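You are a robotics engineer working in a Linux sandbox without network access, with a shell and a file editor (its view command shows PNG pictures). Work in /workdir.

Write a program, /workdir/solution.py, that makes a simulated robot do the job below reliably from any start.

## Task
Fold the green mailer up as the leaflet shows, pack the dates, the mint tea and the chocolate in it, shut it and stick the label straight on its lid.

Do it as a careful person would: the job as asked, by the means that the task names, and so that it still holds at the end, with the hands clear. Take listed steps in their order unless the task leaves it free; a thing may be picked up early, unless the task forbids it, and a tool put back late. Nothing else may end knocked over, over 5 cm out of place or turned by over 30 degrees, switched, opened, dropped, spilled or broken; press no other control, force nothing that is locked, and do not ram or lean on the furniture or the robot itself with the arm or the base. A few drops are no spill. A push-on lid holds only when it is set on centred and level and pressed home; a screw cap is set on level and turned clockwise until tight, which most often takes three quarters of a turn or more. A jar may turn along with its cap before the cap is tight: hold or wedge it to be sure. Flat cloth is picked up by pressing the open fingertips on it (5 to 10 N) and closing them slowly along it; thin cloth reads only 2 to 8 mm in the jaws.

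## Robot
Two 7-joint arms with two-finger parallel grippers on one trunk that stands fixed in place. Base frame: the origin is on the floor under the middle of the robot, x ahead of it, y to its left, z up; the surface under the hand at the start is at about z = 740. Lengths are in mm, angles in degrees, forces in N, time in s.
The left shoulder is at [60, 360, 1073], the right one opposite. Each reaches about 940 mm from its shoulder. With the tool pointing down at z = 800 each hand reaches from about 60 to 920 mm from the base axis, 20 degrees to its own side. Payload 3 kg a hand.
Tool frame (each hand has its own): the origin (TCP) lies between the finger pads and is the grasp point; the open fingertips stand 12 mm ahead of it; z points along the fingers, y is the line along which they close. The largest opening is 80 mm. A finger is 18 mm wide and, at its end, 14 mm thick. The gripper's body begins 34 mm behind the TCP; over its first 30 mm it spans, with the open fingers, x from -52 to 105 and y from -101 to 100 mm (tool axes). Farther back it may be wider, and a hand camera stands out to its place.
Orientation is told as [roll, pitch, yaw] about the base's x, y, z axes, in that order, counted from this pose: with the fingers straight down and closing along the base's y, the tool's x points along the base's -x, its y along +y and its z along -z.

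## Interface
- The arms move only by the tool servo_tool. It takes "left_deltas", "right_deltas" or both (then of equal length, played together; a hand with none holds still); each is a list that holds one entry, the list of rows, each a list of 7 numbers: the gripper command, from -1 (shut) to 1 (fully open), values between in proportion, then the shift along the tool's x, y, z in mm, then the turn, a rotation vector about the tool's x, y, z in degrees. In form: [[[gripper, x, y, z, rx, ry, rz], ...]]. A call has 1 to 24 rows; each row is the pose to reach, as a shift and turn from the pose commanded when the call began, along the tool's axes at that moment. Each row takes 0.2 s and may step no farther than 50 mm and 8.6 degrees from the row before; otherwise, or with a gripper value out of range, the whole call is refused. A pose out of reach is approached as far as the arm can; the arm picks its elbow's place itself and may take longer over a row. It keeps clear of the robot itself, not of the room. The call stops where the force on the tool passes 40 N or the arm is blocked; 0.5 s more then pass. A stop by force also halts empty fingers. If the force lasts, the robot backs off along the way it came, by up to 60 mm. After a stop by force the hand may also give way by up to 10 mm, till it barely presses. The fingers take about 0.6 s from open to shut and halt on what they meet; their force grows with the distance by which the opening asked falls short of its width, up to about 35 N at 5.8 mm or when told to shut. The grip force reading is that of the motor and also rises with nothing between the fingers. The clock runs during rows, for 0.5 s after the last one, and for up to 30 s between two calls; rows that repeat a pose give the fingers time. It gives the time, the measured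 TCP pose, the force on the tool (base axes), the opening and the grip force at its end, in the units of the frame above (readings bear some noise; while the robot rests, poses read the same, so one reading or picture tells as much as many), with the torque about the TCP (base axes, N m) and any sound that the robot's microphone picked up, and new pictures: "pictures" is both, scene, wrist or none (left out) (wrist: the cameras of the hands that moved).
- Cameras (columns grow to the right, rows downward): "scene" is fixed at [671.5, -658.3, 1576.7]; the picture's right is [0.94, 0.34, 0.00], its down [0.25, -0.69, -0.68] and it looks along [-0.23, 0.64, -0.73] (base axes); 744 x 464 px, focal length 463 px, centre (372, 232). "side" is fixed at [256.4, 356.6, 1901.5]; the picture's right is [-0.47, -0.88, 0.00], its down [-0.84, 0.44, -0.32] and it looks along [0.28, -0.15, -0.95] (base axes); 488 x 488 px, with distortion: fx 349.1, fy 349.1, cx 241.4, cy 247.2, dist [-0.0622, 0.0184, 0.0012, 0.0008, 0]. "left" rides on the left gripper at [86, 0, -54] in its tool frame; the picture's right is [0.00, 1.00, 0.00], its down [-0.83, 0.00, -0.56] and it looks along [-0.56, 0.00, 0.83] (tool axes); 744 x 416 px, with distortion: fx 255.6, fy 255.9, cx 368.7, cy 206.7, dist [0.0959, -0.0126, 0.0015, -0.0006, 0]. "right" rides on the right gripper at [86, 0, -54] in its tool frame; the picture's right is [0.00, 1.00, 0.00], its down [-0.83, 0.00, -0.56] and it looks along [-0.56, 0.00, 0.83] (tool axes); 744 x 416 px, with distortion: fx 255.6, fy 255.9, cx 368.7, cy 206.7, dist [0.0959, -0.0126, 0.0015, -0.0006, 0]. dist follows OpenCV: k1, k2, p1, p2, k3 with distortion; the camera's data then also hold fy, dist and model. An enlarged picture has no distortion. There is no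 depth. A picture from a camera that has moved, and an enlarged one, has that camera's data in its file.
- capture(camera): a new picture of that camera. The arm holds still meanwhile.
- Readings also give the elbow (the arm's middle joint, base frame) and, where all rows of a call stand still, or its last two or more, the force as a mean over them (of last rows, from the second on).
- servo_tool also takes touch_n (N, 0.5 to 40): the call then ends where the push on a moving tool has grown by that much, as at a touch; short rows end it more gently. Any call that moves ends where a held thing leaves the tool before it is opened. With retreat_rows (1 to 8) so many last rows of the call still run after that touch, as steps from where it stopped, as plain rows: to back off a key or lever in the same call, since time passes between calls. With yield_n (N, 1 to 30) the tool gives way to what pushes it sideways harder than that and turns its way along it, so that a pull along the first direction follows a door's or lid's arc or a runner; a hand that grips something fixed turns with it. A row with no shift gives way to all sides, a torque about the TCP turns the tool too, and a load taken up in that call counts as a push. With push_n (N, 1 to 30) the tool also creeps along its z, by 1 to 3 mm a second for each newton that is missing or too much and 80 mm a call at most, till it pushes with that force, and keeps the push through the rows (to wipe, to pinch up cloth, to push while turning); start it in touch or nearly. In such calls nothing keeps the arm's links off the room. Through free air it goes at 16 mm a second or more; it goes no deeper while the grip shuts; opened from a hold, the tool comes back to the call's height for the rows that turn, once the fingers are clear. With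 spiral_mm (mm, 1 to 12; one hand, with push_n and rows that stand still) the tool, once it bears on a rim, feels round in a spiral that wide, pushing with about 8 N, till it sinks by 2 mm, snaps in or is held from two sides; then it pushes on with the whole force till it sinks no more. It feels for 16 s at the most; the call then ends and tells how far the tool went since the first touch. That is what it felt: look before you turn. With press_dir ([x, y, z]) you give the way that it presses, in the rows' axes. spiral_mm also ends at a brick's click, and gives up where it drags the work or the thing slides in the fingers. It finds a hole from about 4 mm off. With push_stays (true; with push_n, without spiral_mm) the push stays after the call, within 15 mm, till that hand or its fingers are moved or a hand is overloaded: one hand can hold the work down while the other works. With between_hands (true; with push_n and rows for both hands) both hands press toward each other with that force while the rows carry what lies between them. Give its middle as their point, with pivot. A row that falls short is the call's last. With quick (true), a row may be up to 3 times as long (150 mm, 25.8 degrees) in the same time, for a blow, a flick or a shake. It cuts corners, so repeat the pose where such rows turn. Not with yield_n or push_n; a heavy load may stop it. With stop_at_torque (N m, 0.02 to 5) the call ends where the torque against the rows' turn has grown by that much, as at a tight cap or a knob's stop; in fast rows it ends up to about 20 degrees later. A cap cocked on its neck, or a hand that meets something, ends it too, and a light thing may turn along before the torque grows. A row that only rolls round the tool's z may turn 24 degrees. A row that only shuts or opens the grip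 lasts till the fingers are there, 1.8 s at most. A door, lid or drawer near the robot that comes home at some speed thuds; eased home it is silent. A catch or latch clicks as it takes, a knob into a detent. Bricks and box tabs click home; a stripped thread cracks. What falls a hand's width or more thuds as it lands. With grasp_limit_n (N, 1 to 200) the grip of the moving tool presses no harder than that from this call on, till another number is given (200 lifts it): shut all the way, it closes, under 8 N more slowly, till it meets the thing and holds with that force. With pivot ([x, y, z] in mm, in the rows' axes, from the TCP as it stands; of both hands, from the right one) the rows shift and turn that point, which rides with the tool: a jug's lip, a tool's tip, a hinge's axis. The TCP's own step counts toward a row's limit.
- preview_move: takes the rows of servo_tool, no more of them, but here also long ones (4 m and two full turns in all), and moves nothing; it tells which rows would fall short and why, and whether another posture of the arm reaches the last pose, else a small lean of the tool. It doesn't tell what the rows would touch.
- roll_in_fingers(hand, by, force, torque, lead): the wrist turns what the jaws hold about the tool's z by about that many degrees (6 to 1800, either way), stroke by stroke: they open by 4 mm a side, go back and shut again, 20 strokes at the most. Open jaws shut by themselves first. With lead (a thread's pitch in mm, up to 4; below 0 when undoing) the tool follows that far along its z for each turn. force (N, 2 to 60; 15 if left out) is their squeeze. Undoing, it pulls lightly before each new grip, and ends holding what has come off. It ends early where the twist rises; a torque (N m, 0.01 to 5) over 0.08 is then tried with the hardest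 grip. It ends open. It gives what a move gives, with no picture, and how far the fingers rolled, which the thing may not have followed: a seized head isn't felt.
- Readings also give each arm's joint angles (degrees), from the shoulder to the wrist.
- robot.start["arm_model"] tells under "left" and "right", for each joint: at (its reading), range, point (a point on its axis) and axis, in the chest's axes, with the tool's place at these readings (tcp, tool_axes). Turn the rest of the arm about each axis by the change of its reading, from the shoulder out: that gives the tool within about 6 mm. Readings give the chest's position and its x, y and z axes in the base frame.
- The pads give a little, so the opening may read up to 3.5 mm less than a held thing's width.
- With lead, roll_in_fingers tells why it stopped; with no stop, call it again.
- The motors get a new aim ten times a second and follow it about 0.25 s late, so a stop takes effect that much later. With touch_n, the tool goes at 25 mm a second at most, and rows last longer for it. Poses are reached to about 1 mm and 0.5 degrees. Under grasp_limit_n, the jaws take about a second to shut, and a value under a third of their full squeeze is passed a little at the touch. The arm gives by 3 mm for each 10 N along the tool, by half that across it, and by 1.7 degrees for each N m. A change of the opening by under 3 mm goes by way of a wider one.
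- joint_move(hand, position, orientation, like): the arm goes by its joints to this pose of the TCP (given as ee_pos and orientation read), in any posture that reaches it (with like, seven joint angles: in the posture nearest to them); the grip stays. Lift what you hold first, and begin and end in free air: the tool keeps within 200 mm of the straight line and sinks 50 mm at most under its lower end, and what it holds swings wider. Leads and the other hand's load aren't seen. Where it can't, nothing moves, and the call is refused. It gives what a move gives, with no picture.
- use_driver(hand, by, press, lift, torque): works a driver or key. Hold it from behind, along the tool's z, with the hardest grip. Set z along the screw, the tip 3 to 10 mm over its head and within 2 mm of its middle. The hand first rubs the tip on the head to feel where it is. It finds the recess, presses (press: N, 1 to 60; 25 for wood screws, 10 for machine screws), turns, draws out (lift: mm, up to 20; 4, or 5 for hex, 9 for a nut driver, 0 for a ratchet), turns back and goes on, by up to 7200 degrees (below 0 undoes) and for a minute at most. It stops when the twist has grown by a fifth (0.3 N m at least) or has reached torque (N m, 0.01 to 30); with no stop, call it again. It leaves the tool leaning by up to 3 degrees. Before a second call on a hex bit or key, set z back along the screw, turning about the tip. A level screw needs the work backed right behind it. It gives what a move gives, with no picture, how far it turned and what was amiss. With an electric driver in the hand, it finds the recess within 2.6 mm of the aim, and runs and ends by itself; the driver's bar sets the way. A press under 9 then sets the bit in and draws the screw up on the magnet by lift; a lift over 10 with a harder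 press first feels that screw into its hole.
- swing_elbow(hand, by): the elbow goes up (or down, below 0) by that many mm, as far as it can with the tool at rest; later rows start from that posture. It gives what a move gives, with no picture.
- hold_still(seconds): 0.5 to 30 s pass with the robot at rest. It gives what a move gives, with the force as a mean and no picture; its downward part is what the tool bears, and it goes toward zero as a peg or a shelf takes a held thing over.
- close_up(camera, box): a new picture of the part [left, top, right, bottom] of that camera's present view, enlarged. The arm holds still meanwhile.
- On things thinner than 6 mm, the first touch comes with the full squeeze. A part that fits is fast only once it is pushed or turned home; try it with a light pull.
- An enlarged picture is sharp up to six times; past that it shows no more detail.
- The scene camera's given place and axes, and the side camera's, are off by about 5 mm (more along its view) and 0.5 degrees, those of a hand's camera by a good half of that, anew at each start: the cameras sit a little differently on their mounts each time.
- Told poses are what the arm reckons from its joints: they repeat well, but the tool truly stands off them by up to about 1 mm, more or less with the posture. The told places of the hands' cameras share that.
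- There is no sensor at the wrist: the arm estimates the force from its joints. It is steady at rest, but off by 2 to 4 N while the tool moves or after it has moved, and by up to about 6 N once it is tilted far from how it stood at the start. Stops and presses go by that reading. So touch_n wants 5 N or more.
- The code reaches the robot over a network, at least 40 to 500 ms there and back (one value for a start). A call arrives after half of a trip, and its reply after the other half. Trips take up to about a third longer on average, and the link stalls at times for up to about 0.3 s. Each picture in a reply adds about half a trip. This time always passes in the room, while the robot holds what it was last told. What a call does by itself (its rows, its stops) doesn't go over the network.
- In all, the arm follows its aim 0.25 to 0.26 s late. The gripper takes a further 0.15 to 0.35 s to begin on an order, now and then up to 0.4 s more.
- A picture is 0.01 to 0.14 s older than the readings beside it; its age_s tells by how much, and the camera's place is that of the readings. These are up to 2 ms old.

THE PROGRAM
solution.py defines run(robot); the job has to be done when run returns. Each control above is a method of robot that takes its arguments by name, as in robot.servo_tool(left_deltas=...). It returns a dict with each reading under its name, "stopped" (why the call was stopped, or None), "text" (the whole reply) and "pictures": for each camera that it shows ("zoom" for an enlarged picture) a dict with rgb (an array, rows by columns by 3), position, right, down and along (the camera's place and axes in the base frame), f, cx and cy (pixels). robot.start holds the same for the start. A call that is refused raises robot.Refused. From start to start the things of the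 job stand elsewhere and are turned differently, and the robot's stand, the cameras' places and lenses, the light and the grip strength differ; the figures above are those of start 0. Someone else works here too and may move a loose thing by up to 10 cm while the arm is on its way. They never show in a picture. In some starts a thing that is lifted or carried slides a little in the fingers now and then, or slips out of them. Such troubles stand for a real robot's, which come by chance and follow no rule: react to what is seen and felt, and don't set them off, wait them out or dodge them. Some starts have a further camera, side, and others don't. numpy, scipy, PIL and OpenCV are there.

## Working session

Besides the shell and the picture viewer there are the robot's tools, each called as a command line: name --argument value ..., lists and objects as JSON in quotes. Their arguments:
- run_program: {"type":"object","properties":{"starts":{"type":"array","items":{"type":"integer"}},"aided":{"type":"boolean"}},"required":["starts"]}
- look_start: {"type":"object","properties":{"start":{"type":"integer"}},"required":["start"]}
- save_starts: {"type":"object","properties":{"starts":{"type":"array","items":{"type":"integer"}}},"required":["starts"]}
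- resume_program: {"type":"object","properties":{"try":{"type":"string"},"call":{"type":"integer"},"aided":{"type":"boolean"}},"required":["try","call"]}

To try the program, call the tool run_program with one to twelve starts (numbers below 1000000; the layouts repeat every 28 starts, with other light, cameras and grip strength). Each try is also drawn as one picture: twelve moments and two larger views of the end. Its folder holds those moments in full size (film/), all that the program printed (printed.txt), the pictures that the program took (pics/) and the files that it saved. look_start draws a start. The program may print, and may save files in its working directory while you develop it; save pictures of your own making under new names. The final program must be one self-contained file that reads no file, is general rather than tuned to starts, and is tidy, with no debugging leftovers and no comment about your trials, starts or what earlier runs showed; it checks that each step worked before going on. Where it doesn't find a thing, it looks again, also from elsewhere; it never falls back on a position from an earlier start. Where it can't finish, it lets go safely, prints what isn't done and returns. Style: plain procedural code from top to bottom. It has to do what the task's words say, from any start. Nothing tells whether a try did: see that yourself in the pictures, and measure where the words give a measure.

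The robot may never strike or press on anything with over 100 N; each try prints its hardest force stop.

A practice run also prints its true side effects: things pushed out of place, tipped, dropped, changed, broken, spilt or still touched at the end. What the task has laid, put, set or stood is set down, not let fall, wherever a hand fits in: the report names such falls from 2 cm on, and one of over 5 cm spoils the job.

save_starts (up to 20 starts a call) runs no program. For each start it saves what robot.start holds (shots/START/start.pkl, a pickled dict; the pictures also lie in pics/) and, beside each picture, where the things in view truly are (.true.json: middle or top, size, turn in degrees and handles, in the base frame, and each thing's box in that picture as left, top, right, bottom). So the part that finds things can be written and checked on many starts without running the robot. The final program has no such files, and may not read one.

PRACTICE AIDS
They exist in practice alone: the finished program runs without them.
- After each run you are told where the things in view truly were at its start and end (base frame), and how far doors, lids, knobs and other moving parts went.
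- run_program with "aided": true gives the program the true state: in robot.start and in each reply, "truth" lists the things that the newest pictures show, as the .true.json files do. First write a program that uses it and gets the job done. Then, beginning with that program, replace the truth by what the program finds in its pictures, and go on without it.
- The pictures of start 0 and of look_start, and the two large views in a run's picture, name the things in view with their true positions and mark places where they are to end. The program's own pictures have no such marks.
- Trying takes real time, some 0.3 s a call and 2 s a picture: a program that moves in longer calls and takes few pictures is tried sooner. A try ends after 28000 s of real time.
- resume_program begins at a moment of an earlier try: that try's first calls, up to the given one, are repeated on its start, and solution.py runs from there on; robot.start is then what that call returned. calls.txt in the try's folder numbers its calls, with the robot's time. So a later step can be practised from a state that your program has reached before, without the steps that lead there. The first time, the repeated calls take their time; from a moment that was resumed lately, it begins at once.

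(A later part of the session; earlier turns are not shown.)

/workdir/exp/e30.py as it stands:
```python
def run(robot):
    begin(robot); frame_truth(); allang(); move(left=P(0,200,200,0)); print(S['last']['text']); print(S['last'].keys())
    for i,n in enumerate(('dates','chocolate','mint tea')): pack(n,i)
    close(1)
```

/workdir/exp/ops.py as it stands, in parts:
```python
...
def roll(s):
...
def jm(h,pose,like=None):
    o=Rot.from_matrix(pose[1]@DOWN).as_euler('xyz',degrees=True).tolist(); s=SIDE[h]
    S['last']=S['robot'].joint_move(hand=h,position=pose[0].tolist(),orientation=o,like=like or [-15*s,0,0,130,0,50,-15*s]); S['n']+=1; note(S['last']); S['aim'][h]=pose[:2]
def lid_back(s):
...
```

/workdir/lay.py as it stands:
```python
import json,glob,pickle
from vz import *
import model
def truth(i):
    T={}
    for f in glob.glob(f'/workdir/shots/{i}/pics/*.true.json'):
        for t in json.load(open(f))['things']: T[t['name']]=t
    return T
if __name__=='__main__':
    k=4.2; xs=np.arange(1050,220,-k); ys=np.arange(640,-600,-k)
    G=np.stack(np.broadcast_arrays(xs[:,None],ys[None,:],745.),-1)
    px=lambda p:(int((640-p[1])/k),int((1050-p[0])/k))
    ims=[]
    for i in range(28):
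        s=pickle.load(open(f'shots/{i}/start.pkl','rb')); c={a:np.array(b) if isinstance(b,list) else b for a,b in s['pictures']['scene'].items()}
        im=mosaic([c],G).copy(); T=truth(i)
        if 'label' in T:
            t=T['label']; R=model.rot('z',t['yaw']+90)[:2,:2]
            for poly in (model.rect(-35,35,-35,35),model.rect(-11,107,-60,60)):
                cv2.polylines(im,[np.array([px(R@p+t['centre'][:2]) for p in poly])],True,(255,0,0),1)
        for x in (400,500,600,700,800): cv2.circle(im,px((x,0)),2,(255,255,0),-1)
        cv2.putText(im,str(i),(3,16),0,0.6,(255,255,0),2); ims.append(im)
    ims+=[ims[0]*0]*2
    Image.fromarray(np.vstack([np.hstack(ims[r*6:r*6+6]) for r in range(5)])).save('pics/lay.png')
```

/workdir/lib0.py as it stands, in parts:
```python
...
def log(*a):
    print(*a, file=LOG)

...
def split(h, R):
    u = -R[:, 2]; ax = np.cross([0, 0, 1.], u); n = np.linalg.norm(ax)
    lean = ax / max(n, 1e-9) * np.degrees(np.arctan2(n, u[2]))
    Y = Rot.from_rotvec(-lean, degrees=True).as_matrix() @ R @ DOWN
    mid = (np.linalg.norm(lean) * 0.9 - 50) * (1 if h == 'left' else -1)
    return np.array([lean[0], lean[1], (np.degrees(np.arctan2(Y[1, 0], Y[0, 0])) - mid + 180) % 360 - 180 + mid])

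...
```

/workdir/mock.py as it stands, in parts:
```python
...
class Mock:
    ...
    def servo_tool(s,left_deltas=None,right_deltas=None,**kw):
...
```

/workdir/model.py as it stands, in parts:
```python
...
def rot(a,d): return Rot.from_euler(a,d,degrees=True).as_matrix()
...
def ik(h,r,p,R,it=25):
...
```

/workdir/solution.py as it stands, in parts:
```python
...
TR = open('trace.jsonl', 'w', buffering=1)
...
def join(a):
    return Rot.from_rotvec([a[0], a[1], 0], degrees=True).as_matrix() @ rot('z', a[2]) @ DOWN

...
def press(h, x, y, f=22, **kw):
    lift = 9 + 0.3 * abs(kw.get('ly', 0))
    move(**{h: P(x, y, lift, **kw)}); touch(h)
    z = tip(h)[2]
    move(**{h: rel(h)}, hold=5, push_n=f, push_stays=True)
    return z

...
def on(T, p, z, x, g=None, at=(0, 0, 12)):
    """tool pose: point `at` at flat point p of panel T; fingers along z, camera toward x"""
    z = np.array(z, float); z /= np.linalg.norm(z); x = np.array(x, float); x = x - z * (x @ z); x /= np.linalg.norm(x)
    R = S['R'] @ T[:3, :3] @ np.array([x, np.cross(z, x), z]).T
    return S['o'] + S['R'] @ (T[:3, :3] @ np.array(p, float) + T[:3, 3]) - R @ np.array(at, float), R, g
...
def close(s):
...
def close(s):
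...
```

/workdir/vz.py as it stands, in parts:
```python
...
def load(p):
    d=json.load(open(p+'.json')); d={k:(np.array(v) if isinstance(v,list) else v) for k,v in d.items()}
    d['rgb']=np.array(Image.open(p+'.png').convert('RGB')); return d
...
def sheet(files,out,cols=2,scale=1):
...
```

```bash
cd /workdir && cat > src/10_base.py <<'E'
"""Fold the green mailer, pack the three goods, shut it and stick the label on its lid.

Lengths are in mm, angles in degrees, forces in N. The mailer's frame has its origin on the table
under the middle of the base panel, x toward the lid, y to the left and z up.
"""
from types import SimpleNamespace

import cv2
import numpy as np
from scipy import ndimage
from scipy.spatial.transform import Rotation

SIDE = {'left': 1, 'right': -1}
OTHER = {'left': 'right', 'right': 'left'}
SHOULDER = {'left': (60, 360), 'right': (60, -360)}
TABLE_Z = 740.0
DOWN = np.diag([-1.0, 1.0, -1.0, 1.0])  # the tool with its fingers straight down
TIP = (0, 0, 12)                        # the fingertips in the tool's frame

HALF_CARD = 1.5   # half of the card's thickness
WALL_X = 51.3     # creases of the front and the back wall
WALL_Y = 103.0    # creases of the outer side walls
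HEIGHT = 73.0     # of the walls
LID_DEPTH = 99.3
TUCK_DEPTH = 66.4

rig = SimpleNamespace(robot=None, reply=None, aim={}, grip={}, room=None)
known = {}        # all that was measured: the mailer's pose and folds, the cameras' seats


class Setback(Exception):
    """A step did not work."""


# ---------------------------------------------------------------- geometry

def unit(angle):
    return np.array([np.cos(np.radians(angle)), np.sin(np.radians(angle))])


def wrap(angle, middle=0.0, period=360.0):
    return (angle - middle + period / 2) % period - period / 2 + middle


def shift(x, y, z):
    pose = np.eye(4)
    pose[:3, 3] = x, y, z
    return pose


def turn(x=0.0, y=0.0, z=0.0):
    """The turn by a rotation vector."""
    pose = np.eye(4)
    pose[:3, :3] = cv2.Rodrigues(np.radians([x, y, z]))[0]
    return pose


def turn_of(pose):
    return Rotation.from_matrix(pose[:3, :3]).as_rotvec(degrees=True)


def yaw_of(pose):
    return np.degrees(np.arctan2(pose[1, 0], pose[0, 0]))


def out_of(pose, points):
    return np.asarray(points) @ pose[:3, :3].T + pose[:3, 3]


def into(pose, points):
    return (np.asarray(points) - pose[:3, 3]) @ pose[:3, :3]


def unit_rows(vectors):
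    return vectors / np.maximum(np.linalg.norm(vectors, axis=-1, keepdims=True), 1e-9)


def mailer(values=known):
    return shift(values['x'], values['y'], values['z']) @ turn(z=values['yaw'])


# ---------------------------------------------------------------- motion

def at(x, y, z, yaw=0, lx=0, ly=0, grip=None, point=TIP, frame=None):
    """A waypoint with a point of the tool at (x, y, z); the hand leans by lx, ly toward +x, +y."""
    frame = mailer() if frame is None else frame
    posture = turn(y=lx) @ turn(x=-ly) @ turn(z=yaw) @ DOWN
    return frame @ shift(x, y, z) @ posture @ shift(*-np.array(point, float)), grip


def by(hand, x=0, y=0, z=0, grip=None):
    """A waypoint shifted from the hand's present aim along the mailer's axes."""
    return shift(*mailer()[:3, :3] @ [x, y, z]) @ rig.aim[hand], grip


def measured(hand):
    pose = shift(*rig.reply[hand + '_ee_pos'])
    pose[:3, :3] = Rotation.from_euler('xyz', rig.reply[hand + '_orientation'], degrees=True).as_matrix()
    return pose @ DOWN


def tip(hand):
    return into(mailer(), out_of(measured(hand), TIP))


def opening(hand):
    return rig.reply[hand + '_grip_width']


def coordinates(hand, pose):
    """Place, lean and yaw of a pose, with the yaw on the side to which the wrist can turn."""
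    up = -pose[:3, 2]
    lean = unit_rows(np.cross([0, 0, 1], up)) * np.degrees(np.arccos(np.clip(up[2], -1, 1)))
    yaw = wrap(yaw_of(turn(*-lean) @ pose @ DOWN), SIDE[hand] * (0.9 * np.linalg.norm(lean) - 50))
    return np.r_[pose[:3, 3], lean[:2], yaw]


def pose_from(c):
    return shift(*c[:3]) @ turn(c[3], c[4]) @ turn(z=c[5]) @ DOWN


def rows_through(ways, step, swing):
    """Each hand's rows through its waypoints, in time with the other; fast legs ease out."""
    rows = {hand: [(rig.aim[hand], rig.grip[hand])] for hand in ways}
    for leg in range(max(map(len, ways.values()))):
        legs, length, angle = {}, 0, 0
        for hand, way in ways.items():
            pose, grip = way[min(leg, len(way) - 1)]
            a, b = coordinates(hand, rows[hand][-1][0]), coordinates(hand, pose)
            legs[hand] = a, b, rows[hand][-1][1] if grip is None else grip
            probes = [pose_from(c) for c in np.linspace(a, b, 5)]
            angle = max(angle, *[4 * np.linalg.norm(turn_of(p.T @ q)) for p, q in zip(probes, probes[1:])])
            length = max(length, np.linalg.norm(b[:3] - a[:3]))
        count = max(1, int(np.ceil(max(length / step, angle / swing) - 1e-3)))
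        shares = [i / count for i in range(1, count)]
        if length / count > 14:
            shares += [1 - 0.4 / count, 1 - 0.12 / count]
        for hand, (a, b, grip) in legs.items():
            rows[hand] += [(pose_from(a + share * (b - a)), grip) for share in shares + [1]]
    return {hand: rows[hand][1:] for hand in ways}


def delta(hand, pose, grip):
    change = np.linalg.inv(rig.aim[hand]) @ pose
    return np.r_[np.clip(grip / 40 - 1, -1, 1), change[:3, 3], turn_of(change)].tolist()


def move(ways, step=40, swing=8, wait=0, **options):
    """Move hands through their waypoints by at most `step` and `swing` a row, then rest `wait` rows."""
    rows = {hand: way + way[-1:] * wait for hand, way in rows_through(ways, step, swing).items()}
    done, total = 0, max(map(len, rows.values()))
    while done < total:
        deltas = {hand + '_deltas': [[delta(hand, *row) for row in rows[hand][done:done + 24]]] for hand in ways}
        reply = rig.reply = rig.robot.servo_tool(**deltas, **options)
        for hand in ways:
            rig.aim[hand], rig.grip[hand] = rows[hand][done:done + 24][-1]
            if reply['stopped'] or 'push_n' in options or 'out of reach' in reply['text']:
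                rig.aim[hand] = measured(hand)
        if 'held thing left' in reply['text'] and 'stopped in row ' in reply['text']:
            done += max(1, int(reply['text'].split('stopped in row ')[1].split()[0]) - 1)
        elif reply['stopped'] or 'out of reach' in reply['text']:
            rig.aim = {hand: measured(hand) for hand in SIDE}
            raise Setback(reply['stopped'] or 'a pose is out of reach')
        else:
            done += 24


def go(hand, *way, **options):
    move({hand: way}, **options)


def settle(hand, *way, **options):
    """Move to a place in free air and there take the aim from the readings, as a press offsets it."""
    go(hand, *way, wait=2, **options)
    error = np.linalg.inv(rig.aim[hand]) @ measured(hand)
    if np.linalg.norm(error[:3, 3]) > 1.0 or np.linalg.norm(turn_of(error)) > 0.6:
        rig.aim[hand] = measured(hand)


def bear_down(hand, force, rows=5, **options):
    """Push straight down and keep the push until the hand moves again."""
    go(hand, by(hand), wait=rows, push_n=force, push_stays=True,
       press_dir=(-rig.aim[hand][2, :3]).tolist(), **options)


def dwell(seconds):
    rig.reply = rig.robot.hold_still(seconds=seconds)

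E
cat > src/20_vision.py <<'E'

# ---------------------------------------------------------------- the mailer as a hinged sheet

def rectangle(x0, x1, y0, y1):
    return [(x0, y0), (x1, y0), (x1, y1), (x0, y1)]


def mailer_panels():
    """For each panel: the one it hangs on, a point of its crease, the crease's axis, its outline."""
    panels = {
        'base': (None, None, None, rectangle(-51.3, 51.3, -103, 103)),
        'front': ('base', (-51.3, 0), (0, 1), rectangle(-124.3, -51.3, -100, 100)),
        'back': ('base', (51.3, 0), (0, -1), rectangle(51.3, 124.3, -100, 100)),
        'lid': ('back', (124.3, 0), (0, -1), rectangle(124.3, 223.6, -92, 92)),
        'tuck': ('lid', (223.6, 0), (0, -1), [(223.6, -87), (268, -87), (283.5, -80.5), (290, -65),
                                              (290, 65), (283.5, 80.5), (268, 87), (223.6, 87)])}
    ear = np.array([(54.5, 100), (122, 100), (120.5, 123), (106, 146.5), (54.5, 146.5)])
    wing = [(126.5, 92), (128, 104), (134, 119), (146, 135.5), (168, 155.5), (195, 155.5), (217, 92)]
    inner = [(-48.5, 183), (48.5, 183), (45.5, 253), (-45.5, 253)]
    for hand, s in SIDE.items():
        for name, parent, y, outline in (
                ('front ear', 'front', 100, ear * [-1, 1]), ('back ear', 'back', 100, ear),
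                ('wing', 'lid', 92, wing), ('outer', 'base', 103, rectangle(-52.5, 52.5, 103, 176)),
                ('rim', hand + ' outer', 176, rectangle(-48.5, 48.5, 176, 183)),
                ('inner', hand + ' rim', 183, inner)):
            panels[f'{hand} {name}'] = parent, (0, s * y), (s, 0), np.array(outline) * [1, s]
    return panels


def make_sheet(outlines, half, spacing):
    """Convex panels as half planes, and points along their borders with the outward normals."""
    planes, points, normals, owner = {}, [], [], []
    for name, outline in outlines.items():
        corners = np.array(outline, float)
        sides = np.roll(corners, -1, axis=0) - corners
        outward = unit_rows(sides[:, ::-1] * [1, -1])
        outward *= np.sign(outward[0] @ (corners[0] - corners.mean(axis=0)))
        planes[name] = outward, (outward * corners).sum(axis=1)
        for corner, side, normal in zip(corners, sides, outward):
            count = int(np.linalg.norm(side) / spacing)
            for i in range(count):
                points.append([*corner + side * (i + 1) / (count + 1), half])
                normals.append([*normal, 0])
                owner.append(name)
    points, normals = np.array(points), np.array(normals)
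    beyond = (points + 0.5 * normals)[:, :2]
    crease = np.any([(beyond @ n.T - d).max(axis=1) < 0 for n, d in planes.values()], axis=0)
    return SimpleNamespace(planes=planes, points=points, normals=normals, crease=crease, half=half,
                           owner=np.array([list(planes).index(name) for name in owner]))


def panel_poses(values):
    poses = {}
    for name, (parent, crease, axis, _) in PANELS.items():
        if parent is None:
            poses[name] = mailer(values)
        else:
            fold = turn(axis[0] * values[name], axis[1] * values[name])
            fold[:3, 3] = [*crease, HALF_CARD] - fold[:3, :3] @ [*crease, HALF_CARD]
            poses[name] = poses[parent] @ fold
    return np.array(list(poses.values()))


PANELS = mailer_panels()
BOX = make_sheet({name: panel[3] for name, panel in PANELS.items()}, HALF_CARD, 6)
BOX.poses, BOX.colour = panel_poses, 'green'
SEAT = {hand: [f'{hand} camera {i}' for i in range(6)] for hand in SIDE}


# ---------------------------------------------------------------- pictures

def picture(hand):
    """A picture from a hand's camera, with its colours sorted and the hands that may hide things."""
    shot = rig.robot.capture(camera=hand)['pictures'][hand]
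    return make_view(hand, shot, {h: (measured(h), opening(h)) for h in SIDE})


def make_view(hand, shot, hands):
    pose = shift(*shot['position'])
    pose[:3, :3] = np.transpose([shot['right'], shot['down'], shot['along']])
    rgb = cv2.GaussianBlur(np.asarray(shot['rgb'], np.float32), (0, 0), 0.6) + 6
    red, blue = np.log(rgb[..., 0] / rgb[..., 1]), np.log(rgb[..., 2] / rgb[..., 1])
    light = rgb.min(axis=2) / np.percentile(rgb.max(axis=2), 90)
    colours = {
        'green': np.clip((-red - 0.02) / 0.3, 0, 1) * np.clip(-blue / 0.08, 0, 1),
        'white': np.clip((light - 0.45) / 0.2, 0, 1) * np.clip((0.4 - abs(red - blue)) / 0.2, 0, 1),
        'wood': (red > 0.08) & (red - blue > 0.3),
        'dates': (red > 0.2) & (blue > 0.15),
        'mint tea': (red < -0.4) & (abs(blue) < 0.14),
        'chocolate': (red > 0.38) & (blue < -0.7)}
    return SimpleNamespace(hand=hand, shot=shot, pose=pose, hands=hands,
                           colours={name: np.float32(mask) for name, mask in colours.items()})


def camera(view, values=known):
    seat = [values[name] for name in SEAT[view.hand]]
    return view.pose @ shift(*seat[:3]) @ turn(*seat[3:])


def project(view, points, values=known):
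    """Pixels of points; those outside of the lens's field get a place outside of the picture."""
    shot, local = view.shot, into(camera(view, values), points)
    x, y = np.moveaxis(np.clip(local[..., :2] / np.maximum(local[..., 2:], 1), -1.9, 1.9), -1, 0)
    k1, k2, p1, p2, k3 = shot.get('dist', np.zeros(5))
    r = np.minimum(x * x + y * y, 4)
    radial = 1 + r * (k1 + r * (k2 + r * k3))
    u = x * radial + 2 * p1 * x * y + p2 * (r + 2 * x * x)
    v = y * radial + 2 * p2 * x * y + p1 * (r + 2 * y * y)
    return np.stack([shot['f'] * u + shot['cx'], shot.get('fy', shot['f']) * v + shot['cy']], axis=-1) - 0.5


def sample(view, colour, pixels):
    return cv2.remap(view.colours[colour], np.float32(pixels), None, cv2.INTER_LINEAR)


def in_sight(view, points):
    """Which points lie within the picture and behind no part of a hand."""
    pixels = project(view, points)
    seen = np.all((pixels > 4) & (pixels < np.array(view.shot['rgb'].shape[1::-1]) - 5), axis=-1)
    for hand, (pose, grip) in view.hands.items():
        parts = [((-23, -104, -130), (23, 104, -32)), ((-55, -20, -83), (-25, 20, -42))]
        for s in (1, -1):
            parts += [((-11, s * (grip / 2 - 2), -10), (11, s * (grip / 2 + 18), 15)),
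                      ((-13, s * (grip / 2 + 4), -36), (13, s * (grip / 2 + 28), -10))]
        if hand != view.hand:
            parts += [((25, -17, -100), (108, 17, -47)), ((-55, -100, -290), (55, 100, -100))]
        eye = into(pose, camera(view)[:3, 3])
        rays = into(pose, points) - eye + 1e-9
        for low, high in parts:
            a, b = (low - eye) / rays, (high - eye) / rays
            seen &= np.minimum(a, b).max(axis=-1).clip(0) > np.maximum(a, b).min(axis=-1).clip(None, 1)
    return seen


# ---------------------------------------------------------------- fitting a sheet to pictures

def placed(poses, owner, points):
    return np.einsum('nij,nj->ni', poses[owner, :3, :3], points) + poses[owner, :3, 3]


def borders(sheet, view, values):
    """The border points at which the picture should change from the sheet's colour to another."""
    poses, eye = sheet.poses(values), camera(view, values)[:3, 3]
    axes = poses[sheet.owner, :3, :3]
    to_eye = eye - placed(poses, sheet.owner, sheet.points)
    pixel = np.linalg.norm(to_eye, axis=1) / view.shot['f']
    to_eye = np.einsum('nji,nj->ni', axes, unit_rows(to_eye))
    face, edge = to_eye[:, 2], (to_eye * sheet.normals).sum(axis=1)
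    points = sheet.points + sheet.half * (
        np.outer(np.sign(face) * np.where(sheet.crease, -edge, 1), [0, 0, 1])
        + (sheet.crease * abs(face))[:, None] * sheet.normals)
    reach = (2.5 * pixel / np.maximum(abs(face), 0.15))[:, None] * sheet.normals
    spots, beside = placed(poses, sheet.owner, points), placed(poses, sheet.owner, points + reach)
    seen = in_sight(view, spots) & (abs(face) > 0.08)
    clear = np.ones(len(spots), bool)
    for i, (pose, (normals, offsets)) in enumerate(zip(poses, sheet.planes.values())):
        start = into(pose, eye)
        rays = into(pose, np.array([spots, beside])) - start
        share = (sheet.half - start[2]) / (rays[..., 2] + 1e-9)
        miss = ((start[:2] + share[..., None] * rays[..., :2]) @ normals.T - offsets).max(axis=-1)
        other = (sheet.owner != i) & (share[0] > 0)
        seen &= ~(other & (miss[0] < 4) & ((1 - share[0]) * np.linalg.norm(rays[0], axis=1) > 5))
        clear &= ~(other & (miss[1] < 0))
        seen &= ~(other & (miss[0] < 0) & (share[0] < 1))
    seen &= clear | (~sheet.crease & (2 * sheet.half * edge > 1.8 * pixel))
    along = np.cross([0, 0, 1], sheet.normals[seen])
    pixels = project(view, spots[seen], values)
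    tangent = project(view, placed(poses, sheet.owner[seen], points[seen] + along), values) - pixels
    outward = unit_rows(tangent[:, ::-1] * [1, -1])
    outward *= np.sign(((project(view, beside[seen], values) - pixels) * outward).sum(axis=1))[:, None]
    return SimpleNamespace(owner=sheet.owner[seen], points=points[seen], pixels=pixels, outward=outward)


def match(sheet, view, values, reach):
    """The borders with their offsets, in pixels, to the nearest step of colour within reach."""
    found = borders(sheet, view, values)
    found.offset = found.strength = np.zeros(len(found.owner))
    if len(found.owner):
        steps = np.arange(-reach - 3, reach + 3.1, 0.25)
        lines = sample(view, sheet.colour, found.pixels[:, None] + steps[:, None] * found.outward[:, None])
        drop = ndimage.correlate1d(lines, np.r_[np.ones(10), 0, -np.ones(10)] / 10, axis=1)
        peaks = (drop > 0.35) & (drop == ndimage.maximum_filter1d(drop, 13, axis=1)) & (abs(steps) <= reach)
        merit = peaks * drop * np.exp(-(steps / reach) ** 2)
        found.offset, found.strength = steps[merit.argmax(axis=1)], 1.0 * peaks.any(axis=1)
    return found


def agreement(sheet, views, values, tolerance=2.0):
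    """For each panel, how many border points find their step of colour, and how many should."""
    hits, counts = np.zeros((2, len(sheet.planes)))
    for view in views:
        found = match(sheet, view, values, tolerance)
        hits += np.bincount(found.owner, found.strength, len(hits))
        counts += np.bincount(found.owner, None, len(hits))
    return hits, counts


def fit(sheet, views, values, spread, reaches=(16, 10, 6, 4, 3)):
    """The values that lay the sheet's borders on the pictures; `spread` tells how far each may be off."""
    names, sigma = list(spread), np.array(list(spread.values()), float)
    first = np.array([values[name] for name in names])
    for reach in reaches:
        found = [match(sheet, view, values, reach) for view in views]
        slopes = []
        for name in names:
            nudged = {**values, name: values[name] + 0.1}
            poses = sheet.poses(nudged)
            slopes.append(np.concatenate([
                ((project(view, placed(poses, f.owner, f.points), nudged) - f.pixels) * f.outward).sum(axis=1)
                for view, f in zip(views, found)]) / 0.1)
        slopes = np.transpose(slopes)
        offset, strength = np.concatenate([[f.offset, f.strength] for f in found], axis=1)
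        now, change = np.array([values[name] for name in names]), np.zeros(len(names))
        for scale in reach * np.array([1, 0.6, 0.4, 0.3, 0.25]):
            weighted = slopes.T * (0.2 * strength / (1 + ((offset - slopes @ change) / scale) ** 2) ** 2)
            change = np.linalg.solve(weighted @ slopes + np.diag(sigma ** -2),
                                     weighted @ offset - (now - first) / sigma ** 2)
        values = {**values, **dict(zip(names, now + change))}
    return values

E
cat > t_flat.py <<'E'
import pickle,time,sys,glob
for f in sorted(glob.glob('src/[12]*.py')): exec(open(f).read())
from lay import truth
from PIL import Image
def draw(view,values,sheet=BOX):
    im=cv2.resize(view.shot['rgb'],None,fx=2,fy=2,interpolation=cv2.INTER_CUBIC); f=match(sheet,view,values,2)
    for p,s in zip(f.pixels,f.strength): cv2.circle(im,tuple(((p+.5)*2*16).astype(int)-8),24,(255,255,0) if s else (255,0,0),-1,cv2.LINE_AA,4)
    return im
if __name__=='__main__':
  for i in range(28):
    s=rig.reply=pickle.load(open(f'shots/{i}/start.pkl','rb')); m=truth(i)['green mailer']
    known.update({n:0. for n in [*PANELS,*SEAT['left'],*SEAT['right']]},x=m['centre'][0]+6,y=m['centre'][1]-5,z=740,yaw=m['yaw']+92)
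    V=[make_view(h,s['pictures'][h],{k:(measured(k),80) for k in SIDE}) for h in SIDE]
    t=time.time(); sp=dict(x=30,y=30,yaw=10)
    for h in SIDE: sp.update(zip(SEAT[h],[3,3,3,.3,.3,.3]))
    v=fit(BOX,V,known,sp); a,b=agreement(BOX,V,v,1)
    print(i,np.round([v['x']-m['centre'][0],v['y']-m['centre'][1],v['yaw']-m['yaw']-90],1),np.round([v[n] for n in SEAT['right']],1),int(a.sum()),int(b.sum()),round(time.time()-t,2))
    if i==7: Image.fromarray(draw(V[1],v)).save('pics/a.png')
E
python3 t_flat.py
```

```text
0 [-1.9  0.1  0.1] [-2.   0.9 -1.5 -0.2 -0.2  0. ] 394 422 0.1
1 [2.  0.1 0.6] [ 0.7  3.4 -3.9 -0.2  0.1  0.3] 364 386 0.1
2 [ 1.4  0.3 -0.1] [ 1.   0.9 -6.6  0.   0.2  0. ] 449 456 0.1
3 [2.9 2.5 0.3] [ 0.3  2.   0.2 -0.3 -0.  -0.1] 352 373 0.1
4 [ 1.4  1.5 -0.1] [ 0.4  2.   0.3 -0.4 -0.1 -0.1] 378 395 0.1
5 [-2.6  2.8 -0. ] [-0.5  2.2 -3.5 -0.2 -0.   0.1] 334 357 0.1
6 [ 2.6 -0.4 -0. ] [ 0.5  0.5 -2.3 -0.1  0.1 -0. ] 317 346 0.1
7 [ 2.8 -0.5 -0.3] [-0.1  0.6 -4.2 -0.1 -0.  -0.1] 382 412 0.1
8 [ 3.3  1.9 -0.1] [-0.9  2.   0.2 -0.2 -0.2  0. ] 293 310 0.09
9 [-2.2  0.5 -0.7] [ 0.4 -0.7  2.1  0.   0.1  0. ] 203 209 0.09
10 [ 1.4 -0.7 -0.5] [ 2.4 -1.2 -0.6  0.1  0.2  0.2] 410 419 0.09
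11 [ 2.1  3.4 -0.2] [-1.3 -0.1 -7.6 -0.1  0.1 -0. ] 372 399 0.1
12 [ 2.3 -3.4  0.2] [-0.4  0.2 -2.1 -0.2  0.1  0. ] 379 408 0.09
13 [2.3 1.2 0.5] [-0.2  0.7 -3.   0.   0.   0.2] 372 383 0.1
14 [-0.2 -1.3  0.4] [-0.  -0.5  2.   0.  -0.   0. ] 298 325 0.1
15 [-0.5  0.3 -0. ] [ 1.5 -0.7 -0.1  0.   0.1  0. ] 285 313 0.1
16 [-4.1 -2.2  0.2] [ 0.  -1.9  0.6 -0.   0.  -0.1] 320 338 0.1
17 [0.1 2.1 0.2] [ 0.5 -0.7 -1.8 -0.1  0.2  0.1] 485 511 0.1
18 [-1.7  0.2  0.4] [ 0.5 -0.4  0.3  0.   0.1 -0.1] 397 418 0.1
19 [-1.1  0.5  0.2] [-0.1 -0.6  2.7  0.  -0.2 -0.1] 285 308 0.09
20 [ 1.7 -0.5  0.2] [ 0.1  0.5 -3.7 -0.1  0.1 -0. ] 437 449 0.1
21 [ 6.4  0.  -0.3] [-0.3  3.3 -2.4 -0.4  0.   0.3] 348 386 0.1
22 [ 1.8 -0.8 -0.4] [-1.8  0.3 -1.2  0.  -0.2 -0. ] 380 393 0.1
23 [ 0.5  1.4 -0.6] [-2.   1.7 -1.4 -0.2 -0.1 -0.1] 366 386 0.1
24 [ 2.9 -1.3 -0.2] [ 0.5  2.5  2.  -0.2 -0.1  0.1] 291 294 0.1
25 [ 0.7  1.2 -0.3] [ 0.3  0.9 -0.  -0.1 -0.  -0. ] 299 301 0.09
26 [2.1 0.2 0.5] [-1.6  3.4 -0.2 -0.2 -0.  -0.1] 339 363 0.1
27 [ 1.3 -0.5 -0. ] [-1.4  0.7 -1.2 -0.1 -0.1 -0.1] 421 438 0.1
```

View /workdir/pics/a.png

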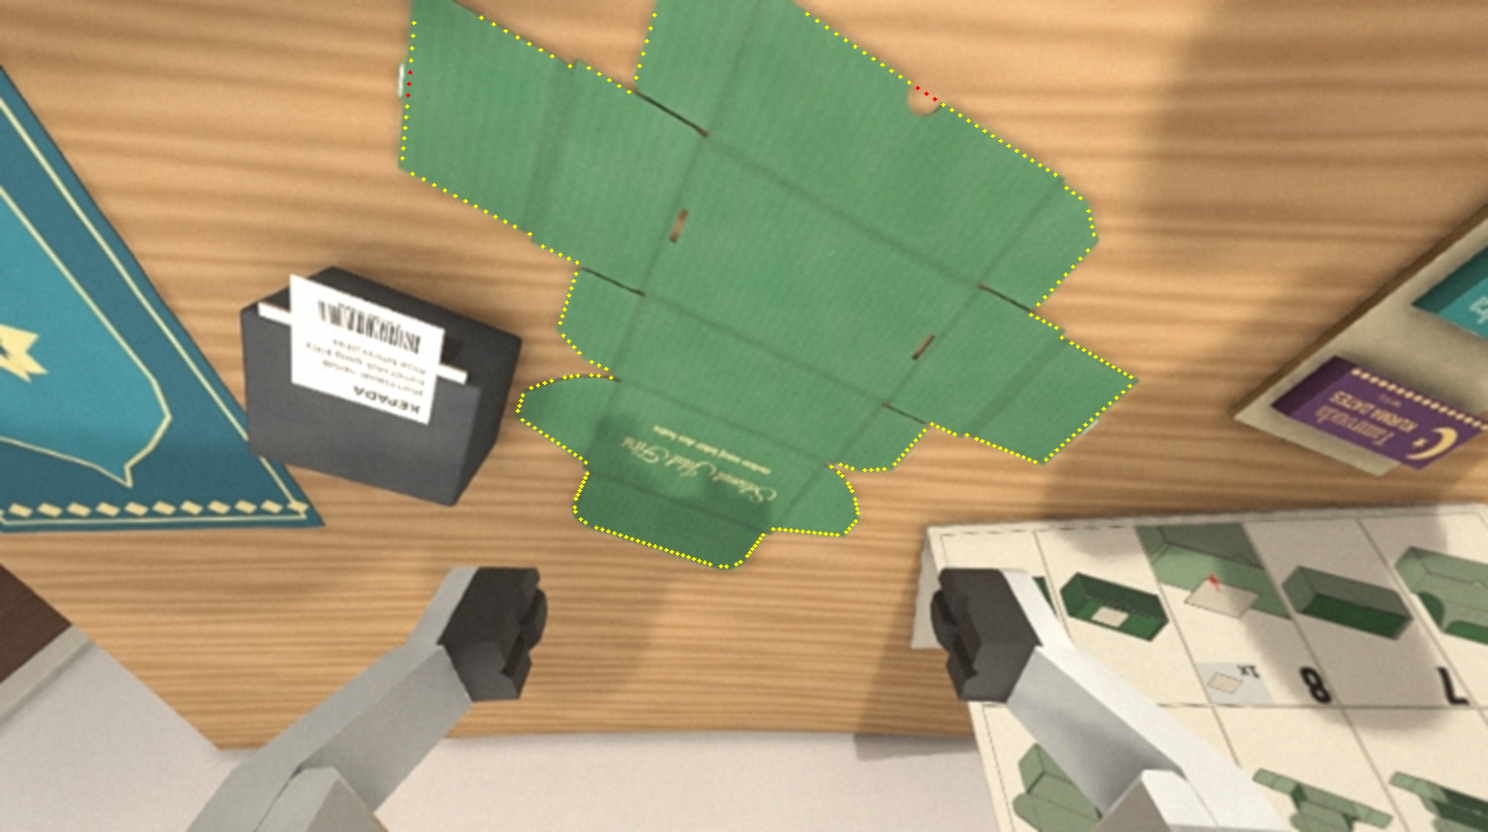

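```bash
cd /workdir && cat > t_lab.py <<'E'
from lay import truth
from model import *
import numpy as np
DOWN=np.diag([-1.,1,-1])
def pose(c,az,pitch,back=0,dz=0):
    R=rot('z',az)@rot('y',pitch-90)@rot('z',-90)@DOWN
    return np.array(c)+[0,0,dz]-rot('z',az)@[back,0,0]-R@[0,0,12],R
for i in range(28):
    T=truth(i); t=T['label']; u=t['yaw']+90; c=np.array(t['centre'])+rot('z',u)@[-24,-24,0]
    rad=np.degrees(np.arctan2(c[1]+360,c[0]-60)); s=''
    for psi,pitch in ((45,30),(45,40),(55,30)):
        best=None
        for seed in ([-12,8,2,163,136,55,-84],[20,20,-40,150,110,50,-70],[50,40,-60,150,70,50,-60]):
            q=seed; e=0; m=99
            for back,dz in ((40,60),(40,0),(0,0),(0,90)):
                q,ep,er=ik('right',q,*pose(c,u+psi,pitch,back,dz),it=60); e=max(e,ep+er)
                if back==dz==0: q0=q.round().astype(int).tolist()
            if best is None or e<best[0]-.5: best=(e,q0)
        s+=f' | {best[0]:.0f} {best[1] if psi==45 and pitch==30 else ""}'
    print(i,t['centre'][:2],u,'off',round(u+45-rad),s,T.get('leaflet',{}).get('centre',[])[:2],T.get('leaflet',{}).get('yaw'))
print(T['leaflet'])
E
python3 -W ignore t_lab.py | sed 's/\.0//g; s/, /,/g'
```

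```text
0 [514,-341] 26 off 73  | 0 [-16,22,-5,140,79,64,-70] | 0  | 0  [] None
1 [448,-333] 8 off 53  | 0 [-18,12,-4,159,100,59,-79] | 0  | 0  [] None
2 [609,-311] 17 off 60  | 0 [-13,27,1,131,91,56,-64] | 0  | 0  [] None
3 [590,-355] -16 off 30  | 0 [-11,19,1,145,133,48,-77] | 0  | 0  [] None
4 [573,-372] -13 off 36  | 0 [-13,18,-1,146,125,50,-75] | 0  | 0  [] None
5 [482,-319] -14 off 28  | 0 [-12,10,2,163,136,54,-84] | 0  | 0  [] None
6 [490,-306] 8 off 49  | 0 [-14,14,-1,154,106,56,-77] | 0  | 0  [] None
7 [538,-263] -25 off 9  | 4 [-4,14,10,155,164,48,-89] | 0  | 0  [] None
8 [431,-315] 9 off 51  | 0 [-17,10,-3,162,102,59,-81] | 0  | 0  [] None
9 [450,-420] 6 off 64  | 0 [-25,15,-11,153,88,63,-76] | 0  | 0  [796,314] -91
10 [527,-306] 5 off 46  | 0 [-12,17,0,150,110,54,-75] | 0  | 0  [] None
11 [543,-359] 27 off 76  | 0 [-16,26,-6,133,76,66,-67] | 0  | 0  [] None
12 [609,-347] -30 off 15  | 0 [-7,19,4,144,157,44,-84] | 0  | 0  [] None
13 [538,-418] -20 off 34  | 0 [-17,15,-4,152,128,53,-78] | 0  | 0  [] None
14 [573,-436] 17 off 74  | 0 [-21,29,-9,128,79,67,-64] | 0  | 0  [] None
15 [480,-450] 19 off 81  | 0 [-22,23,-15,139,73,70,-72] | 0  | 0  [] None
16 [571,-457] -33 off 24  | 0 [-16,18,-4,148,142,48,-79] | 0  | 0  [822,291] -75
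17 [533,-280] -14 off 23  | 0 [-7,14,6,155,144,50,-84] | 0  | 0  [] None
18 [528,-293] -37 off 0  | 47 [-26,14,30,159,164,51,-98] | 9  | 1  [] None
19 [649,-408] 14 off 67  | 0 [-19,33,-4,120,84,61,-59] | 0  | 0  [] None
20 [625,-308] -18 off 23  | 0 [-6,22,4,139,143,43,-79] | 0  | 0  [] None
21 [519,-329] -10 off 33  | 0 [-12,14,1,155,128,53,-80] | 0  | 0  [] None
22 [527,-460] 21 off 82  | 0 [-22,28,-14,130,72,72,-68] | 0  | 0  [] None
23 [520,-434] -6 off 51  | 0 [-21,18,-8,148,104,58,-73] | 0  | 0  [] None
24 [453,-409] -27 off 27  | 6 [28,11,-49,168,137,62,-79] | 0  | 0  [] None
25 [585,-425] -18 off 36  | 0 [-16,20,-4,144,124,50,-73] | 0  | 0  [] None
26 [573,-310] 16 off 59  | 0 [-13,23,0,137,94,57,-68] | 0  | 0  [] None
27 [566,-367] -12 off 36  | 0 [-13,18,-1,147,125,51,-76] | 0  | 0  [] NoneTraceback (most recent call last):
  File "/workdir/t_lab.py", line 21, in <module>
    print(T['leaflet'])
          ~^^^^^^^^^^^
KeyError: 'leaflet'
```

```bash
cd /workdir && python3 - <<'E'
s=open('src/20_vision.py').read()
old=s[s.index("    clear = np.ones(len(spots), bool)"):s.index("    seen &= clear |")]
new='''    other = np.arange(len(poses))[:, None] != sheet.owner
    miss, ahead = crossings(sheet, poses, eye, spots)
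    seen &= ~np.any(other & ((miss < 4) & (ahead > 5) | (miss < 0) & (ahead > 0)), axis=0)
    clear = ~np.any(other & (crossings(sheet, poses, eye, beside)[0] < 0), axis=0)
'''
s=s.replace(old,new)
s=s.replace('''def borders(sheet''','''def crossings(sheet, poses, eye, points):
    """By how far the line of sight to each point misses each panel, and how far ahead of the point."""
    miss, ahead = [], []
    for pose, (normals, offsets) in zip(poses, sheet.planes.values()):
        start = into(pose, eye)
        rays = into(pose, points) - start
        share = (sheet.half - start[2]) / (rays[:, 2] + 1e-9)
        outside = ((start[:2] + share[:, None] * rays[:, :2]) @ normals.T - offsets).max(axis=1)
        miss.append(np.where(share > 0, outside, np.inf))
        ahead.append((1 - share) * np.linalg.norm(rays, axis=1))
    return np.array(miss), np.array(ahead)


def borders(sheet''')
open('src/20_vision.py','w').write(s)
s=open('src/10_base.py').read()
s=s.replace("grip={}, room=None)","grip={}, holds={}, put_back={})\nroom = SimpleNamespace(places={})  # where the things lie, and how far each spot is from them")
s=s.replace("known = {}        # all","known = {}  # all")
open('src/10_base.py','w').write(s)
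E
cat > src/30_find.py <<'E'

# ---------------------------------------------------------------- finding things

GOODS = {'dates': (120, 45), 'chocolate': (120, 42), 'mint tea': (110, 46)}
GOODS_HEIGHT = 16
LABEL_SIZE = 70
FEEDER_HEIGHT = 75
LABEL_SHIFT = [f'label {name}' for name in ('x', 'y', 'z', 'roll', 'pitch', 'yaw')]
LABEL_PINCH = 24.4  # the label's frame lies this far from its middle, level with the fingertips


def label_poses(values):
    offset = [values[name] for name in LABEL_SHIFT]
    return np.array([values['label'] @ shift(*offset[:3]) @ turn(*offset[3:])])


LABEL = make_sheet({'label': rectangle(LABEL_PINCH - 35, LABEL_PINCH + 35, -35, 35)}, 0, 3)
LABEL.poses, LABEL.colour = label_poses, 'white'


def grid(xs, ys, z=0.0):
    return np.stack(np.broadcast_arrays(np.reshape(xs, (-1, 1)), np.reshape(ys, (1, -1)), float(z)), axis=-1)


def search(views, values, span, swing):
    """The mailer's pose at which the pictures are green inside of its outline and not around it."""
    poses = panel_poses(values)
    probes = np.concatenate([placed(poses, BOX.owner, BOX.points + out * BOX.normals)
                             for out in (-25, -10, 10, 25)])[::13]
    signs = [np.where(crossings(BOX, poses, camera(view)[:3, 3], probes)[0].min(axis=0) < 0, 1, -2) for view in views]
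    steps = np.arange(-span, span + 1, 15)
    shifts = grid(steps, steps).reshape(-1, 1, 3)
    trials = []
    for yaw in np.arange(-swing, swing + 1, 6):
        points = out_of(mailer(values) @ turn(z=yaw), into(mailer(values), probes)) + shifts
        merit = sum(sample(view, 'green', project(view, points)) @ sign for view, sign in zip(views, signs))
        trials.append((merit.max(), *shifts[merit.argmax(), 0, :2], yaw))
    _, x, y, yaw = max(trials)
    return {**values, 'x': values['x'] + x, 'y': values['y'] + y, 'yaw': wrap(values['yaw'] + yaw)}


def scan(views, values, name, low, high):
    """The angle of one fold that explains the most borders."""
    trials = []
    for angle in np.arange(low, high + 1, 3.0):
        hits, counts = agreement(BOX, views, {**values, name: angle}, 5)
        trials.append((hits.sum() - 0.3 * counts.sum(), angle))
    return max(trials)[1]


def measure(views, values, doubts):
    """Fit the mailer; `doubts` gives the range of each fold that was worked on. Also tells how well it fits."""
    spread = {**{name: 2 for name in list(PANELS)[1:]}, 'x': 20, 'y': 20, 'yaw': 8}
    for reaches in ((24, 16, 10, 6), (12, 8, 5, 3)):
        for name, (low, high) in doubts.items():
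            values = {**values, name: scan(views, values, name, low, high)}
            spread[name] = 10
        values = fit(BOX, views, values, spread, reaches)
    hits, counts = agreement(BOX, views, values, 3)
    return values, hits.sum() / max(counts.sum(), 60)


def look(doubts=None):
    """Measure the mailer anew with both cameras; search for it if it is not where it was."""
    views = [picture(hand) for hand in SIDE]
    values, quality = measure(views, known, doubts or {})
    if quality < 0.75:
        moved, better = measure(views, search(views, known, 120, 30), doubts or {})
        if better > quality:
            values, quality = moved, better
    if quality < 0.5:
        raise Setback('the mailer does not look as it should')
    known.update(values)


def find_patch(views, colour, size, heights, centre, span):
    """The patch of a colour, seen alike at all heights, that is nearest to a size: its error and frame."""
    cell = span / 120
    steps = np.arange(-120, 121) * cell
    votes, chances = 0, 0
    for height in heights:
        points = grid(centre[0] + steps, centre[1] + steps, known['z'] + height)
        for view in views:
            seen = in_sight(view, points)
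            mask = cv2.morphologyEx(np.uint8(sample(view, colour, project(view, points)) > 0.5),
                                    cv2.MORPH_CLOSE, disc(4 / cell))
            votes, chances = votes + (seen & ndimage.binary_fill_holes(mask)), chances + seen
    mask = cv2.morphologyEx(np.uint8(votes > 0.7 * chances), cv2.MORPH_OPEN, disc(9 / cell))
    best = np.inf, None
    for contour in cv2.findContours(mask, cv2.RETR_EXTERNAL, cv2.CHAIN_APPROX_SIMPLE)[0]:
        corners = (cv2.boxPoints(cv2.minAreaRect(contour))[:, ::-1] - 120) * cell + centre[:2]
        long, short = sorted(corners[1:3] - corners[:2], key=np.linalg.norm, reverse=True)
        sides = np.linalg.norm([long, short], axis=1) + cell
        error = abs(sides - size).sum() + 30 * max(0, 0.85 - cv2.contourArea(contour) * cell ** 2 / sides.prod())
        if error < best[0]:
            yaw = np.degrees(np.arctan2(long[1], long[0]))
            best = error, shift(*corners.mean(axis=0), known['z'] + heights[0]) @ turn(z=yaw)
    return best


def find_good(views, name, centre, span, tolerance, floors=(0, 9, 17, 25)):
    """The frame under the middle of a good, with x along it, or None."""
    error, frame = min((find_patch(views, name, GOODS[name], (floor, floor + GOODS_HEIGHT), centre, span)
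                        for floor in floors), key=lambda trial: trial[0])
    return frame if error < tolerance else None


def find_label(views, centre, span):
    """The frame of the label at the feeder's height, with x away from the robot, or None."""
    error, frame = find_patch(views, 'white', (LABEL_SIZE, LABEL_SIZE), [FEEDER_HEIGHT], centre, span)
    if error > 25:
        return None
    return shift(*frame[:3, 3]) @ turn(z=wrap(yaw_of(frame), 0, 90)) @ shift(-LABEL_PINCH, 0, 0)


def fit_label(views, frame, spread):
    """The label's offset from the frame where it should be, and its own frame."""
    values = {**known, 'label': frame, **dict.fromkeys(LABEL_SHIFT, 0.0)}
    values = fit(LABEL, views, values, dict(zip(LABEL_SHIFT, spread)), (24, 16, 10, 6, 4, 3))
    hits, counts = agreement(LABEL, views, values, 3)
    if hits[0] < 0.5 * max(counts[0], 40):
        raise Setback('the label is not where it should be')
    return [values[name] for name in LABEL_SHIFT], label_poses(values)[0]


def disc(radius):
    return cv2.getStructuringElement(cv2.MORPH_ELLIPSE, (2 * round(radius) + 1,) * 2)


def look_down(frame, x, y, z, yaw, lx, ly):
    """Pictures from both hands, held at mirrored poses."""
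    move({hand: [at(x, s * y, z, -s * yaw, lx, s * ly, 80, frame=frame)] for hand, s in SIDE.items()}, wait=3)
    return [picture(hand) for hand in SIDE]


def survey(attempt):
    """Find all things, and on the flat mailer measure how the hands' cameras truly sit."""
    known.update(dict.fromkeys([*PANELS, *SEAT['left'], *SEAT['right']], 0.0), x=520.0, y=0.0, z=TABLE_Z, yaw=0.0)
    high = look_down(mailer(), -60 + 50 * attempt, 330 - 60 * attempt, 340, 0, 20, 0)
    high += look_down(mailer(), 20, 170, 320, 0, 5, 0)
    known.update(fit(BOX, high, search(high[2:], known, 240, 180), {'x': 30, 'y': 30, 'yaw': 10}))
    over = shift(np.clip(known['x'], 470, 560), known['y'] / 2, TABLE_Z)
    near = look_down(over, 0, 130, 230, 90, 0, 0) + look_down(over, -40, 150, 190, 0, -5, 15)
    spread = {'x': 30, 'y': 30, 'z': 1, 'yaw': 10}
    for hand in SIDE:
        spread.update(zip(SEAT[hand], (3, 3, 4, 0.4, 0.4, 0.4)))
    known.update(fit(BOX, high + near, known, spread, (16, 10, 6, 4, 3, 2)))
    for view in high + near:
        hits, counts = agreement(BOX, [view], known)
        if hits.sum() < 0.6 * counts.sum():
            raise Setback('the flat mailer was not found')
    room.places = {name: find_good(high, name, (550, 200), 500, 30, [9]) for name in GOODS}
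    room.places['label'] = find_label(high, (550, -300), 400)
    for name, frame in room.places.items():
        if frame is None:
            raise Setback(f'the {name} was not found')
    map_room(high + near)

E
cat > src/40_room.py <<'E'

# ---------------------------------------------------------------- room on the table

CELL = 5
MAP = grid(np.arange(-100, 1300, CELL), np.arange(-900, 900, CELL))
SPOTS = grid(np.arange(350, 720, 10), np.arange(-250, 310, 10))  # where the mailer may be put

# For each stage: where the hands pass low beside the mailer, and the points that each has to reach.
STAGES = {
    'walls': ([(120, 320, -240, -90), (290, 415, -5, 75), (-100, 100, 190, 335)],
              [('right', 310, 20), ('right', -120, 0), ('left', 0, 210), ('left', -25, 20)]),
    'left': ([(-130, 70, 100, 400)], [('left', -30, 260), ('right', -50, -60)]),
    'right': ([(-130, 70, -385, -100)], [('right', -30, -260), ('left', -50, 60)]),
    'lid': ([(-100, 160, -230, -100), (-60, 250, -90, 330)], [('left', -40, 70), ('right', -40, -100)])}


def cells(points):
    index = np.rint((points[..., :2] - MAP[0, 0, :2]) / CELL).astype(int).clip(0, np.array(MAP.shape[:2]) - 1)
    return index[..., 0], index[..., 1]


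def within(frame, x0, x1, y0, y1):
    x, y, _ = np.moveaxis(into(frame, MAP), -1, 0)
    return (x > x0) & (x < x1) & (y > y0) & (y < y1)


def distance_from(mask):
    return CELL * (ndimage.distance_transform_edt(~mask) - ndimage.distance_transform_edt(mask))


def map_room(views):
    """Map the table: a spot is free if some picture shows bare wood there, or the mailer lies on it."""
    free = np.any([sample(view, 'wood', project(view, MAP + [0, 0, known['z']])) > 0.5 for view in views], axis=0)
    free = cv2.morphologyEx(np.uint8(free), cv2.MORPH_OPEN, disc(2))
    flat = into(mailer(), MAP)[..., :2]
    for normals, offsets in BOX.planes.values():
        free |= (flat @ normals.T - offsets).max(axis=-1) < 10
    parts = ndimage.label(cv2.morphologyEx(free, cv2.MORPH_CLOSE, disc(4)))[0]
    free = parts == parts[cells(mailer()[:3, 3])]
    room.edge = np.percentile(MAP[free.argmax(axis=0)[free.any(axis=0)], 0, 0], 45)
    board = np.any([within(room.places[name], -72, 72, -45, 45) for name in GOODS], axis=0)
    feeder = within(room.places['label'], -12, 135, -62, 62)
    tall = feeder | (~free & (MAP[..., 0] > room.edge + 60) & (distance_from(board | feeder) > 50))
    room.from_tall, room.from_board = distance_from(tall), distance_from(board)


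def crowding(places, yaw, zones=(), reaches=()):
    """How badly the hands would fare with the mailer at each of these places."""
    cost = np.zeros(places.shape[:-1])
    for x0, x1, y0, y1 in zones:
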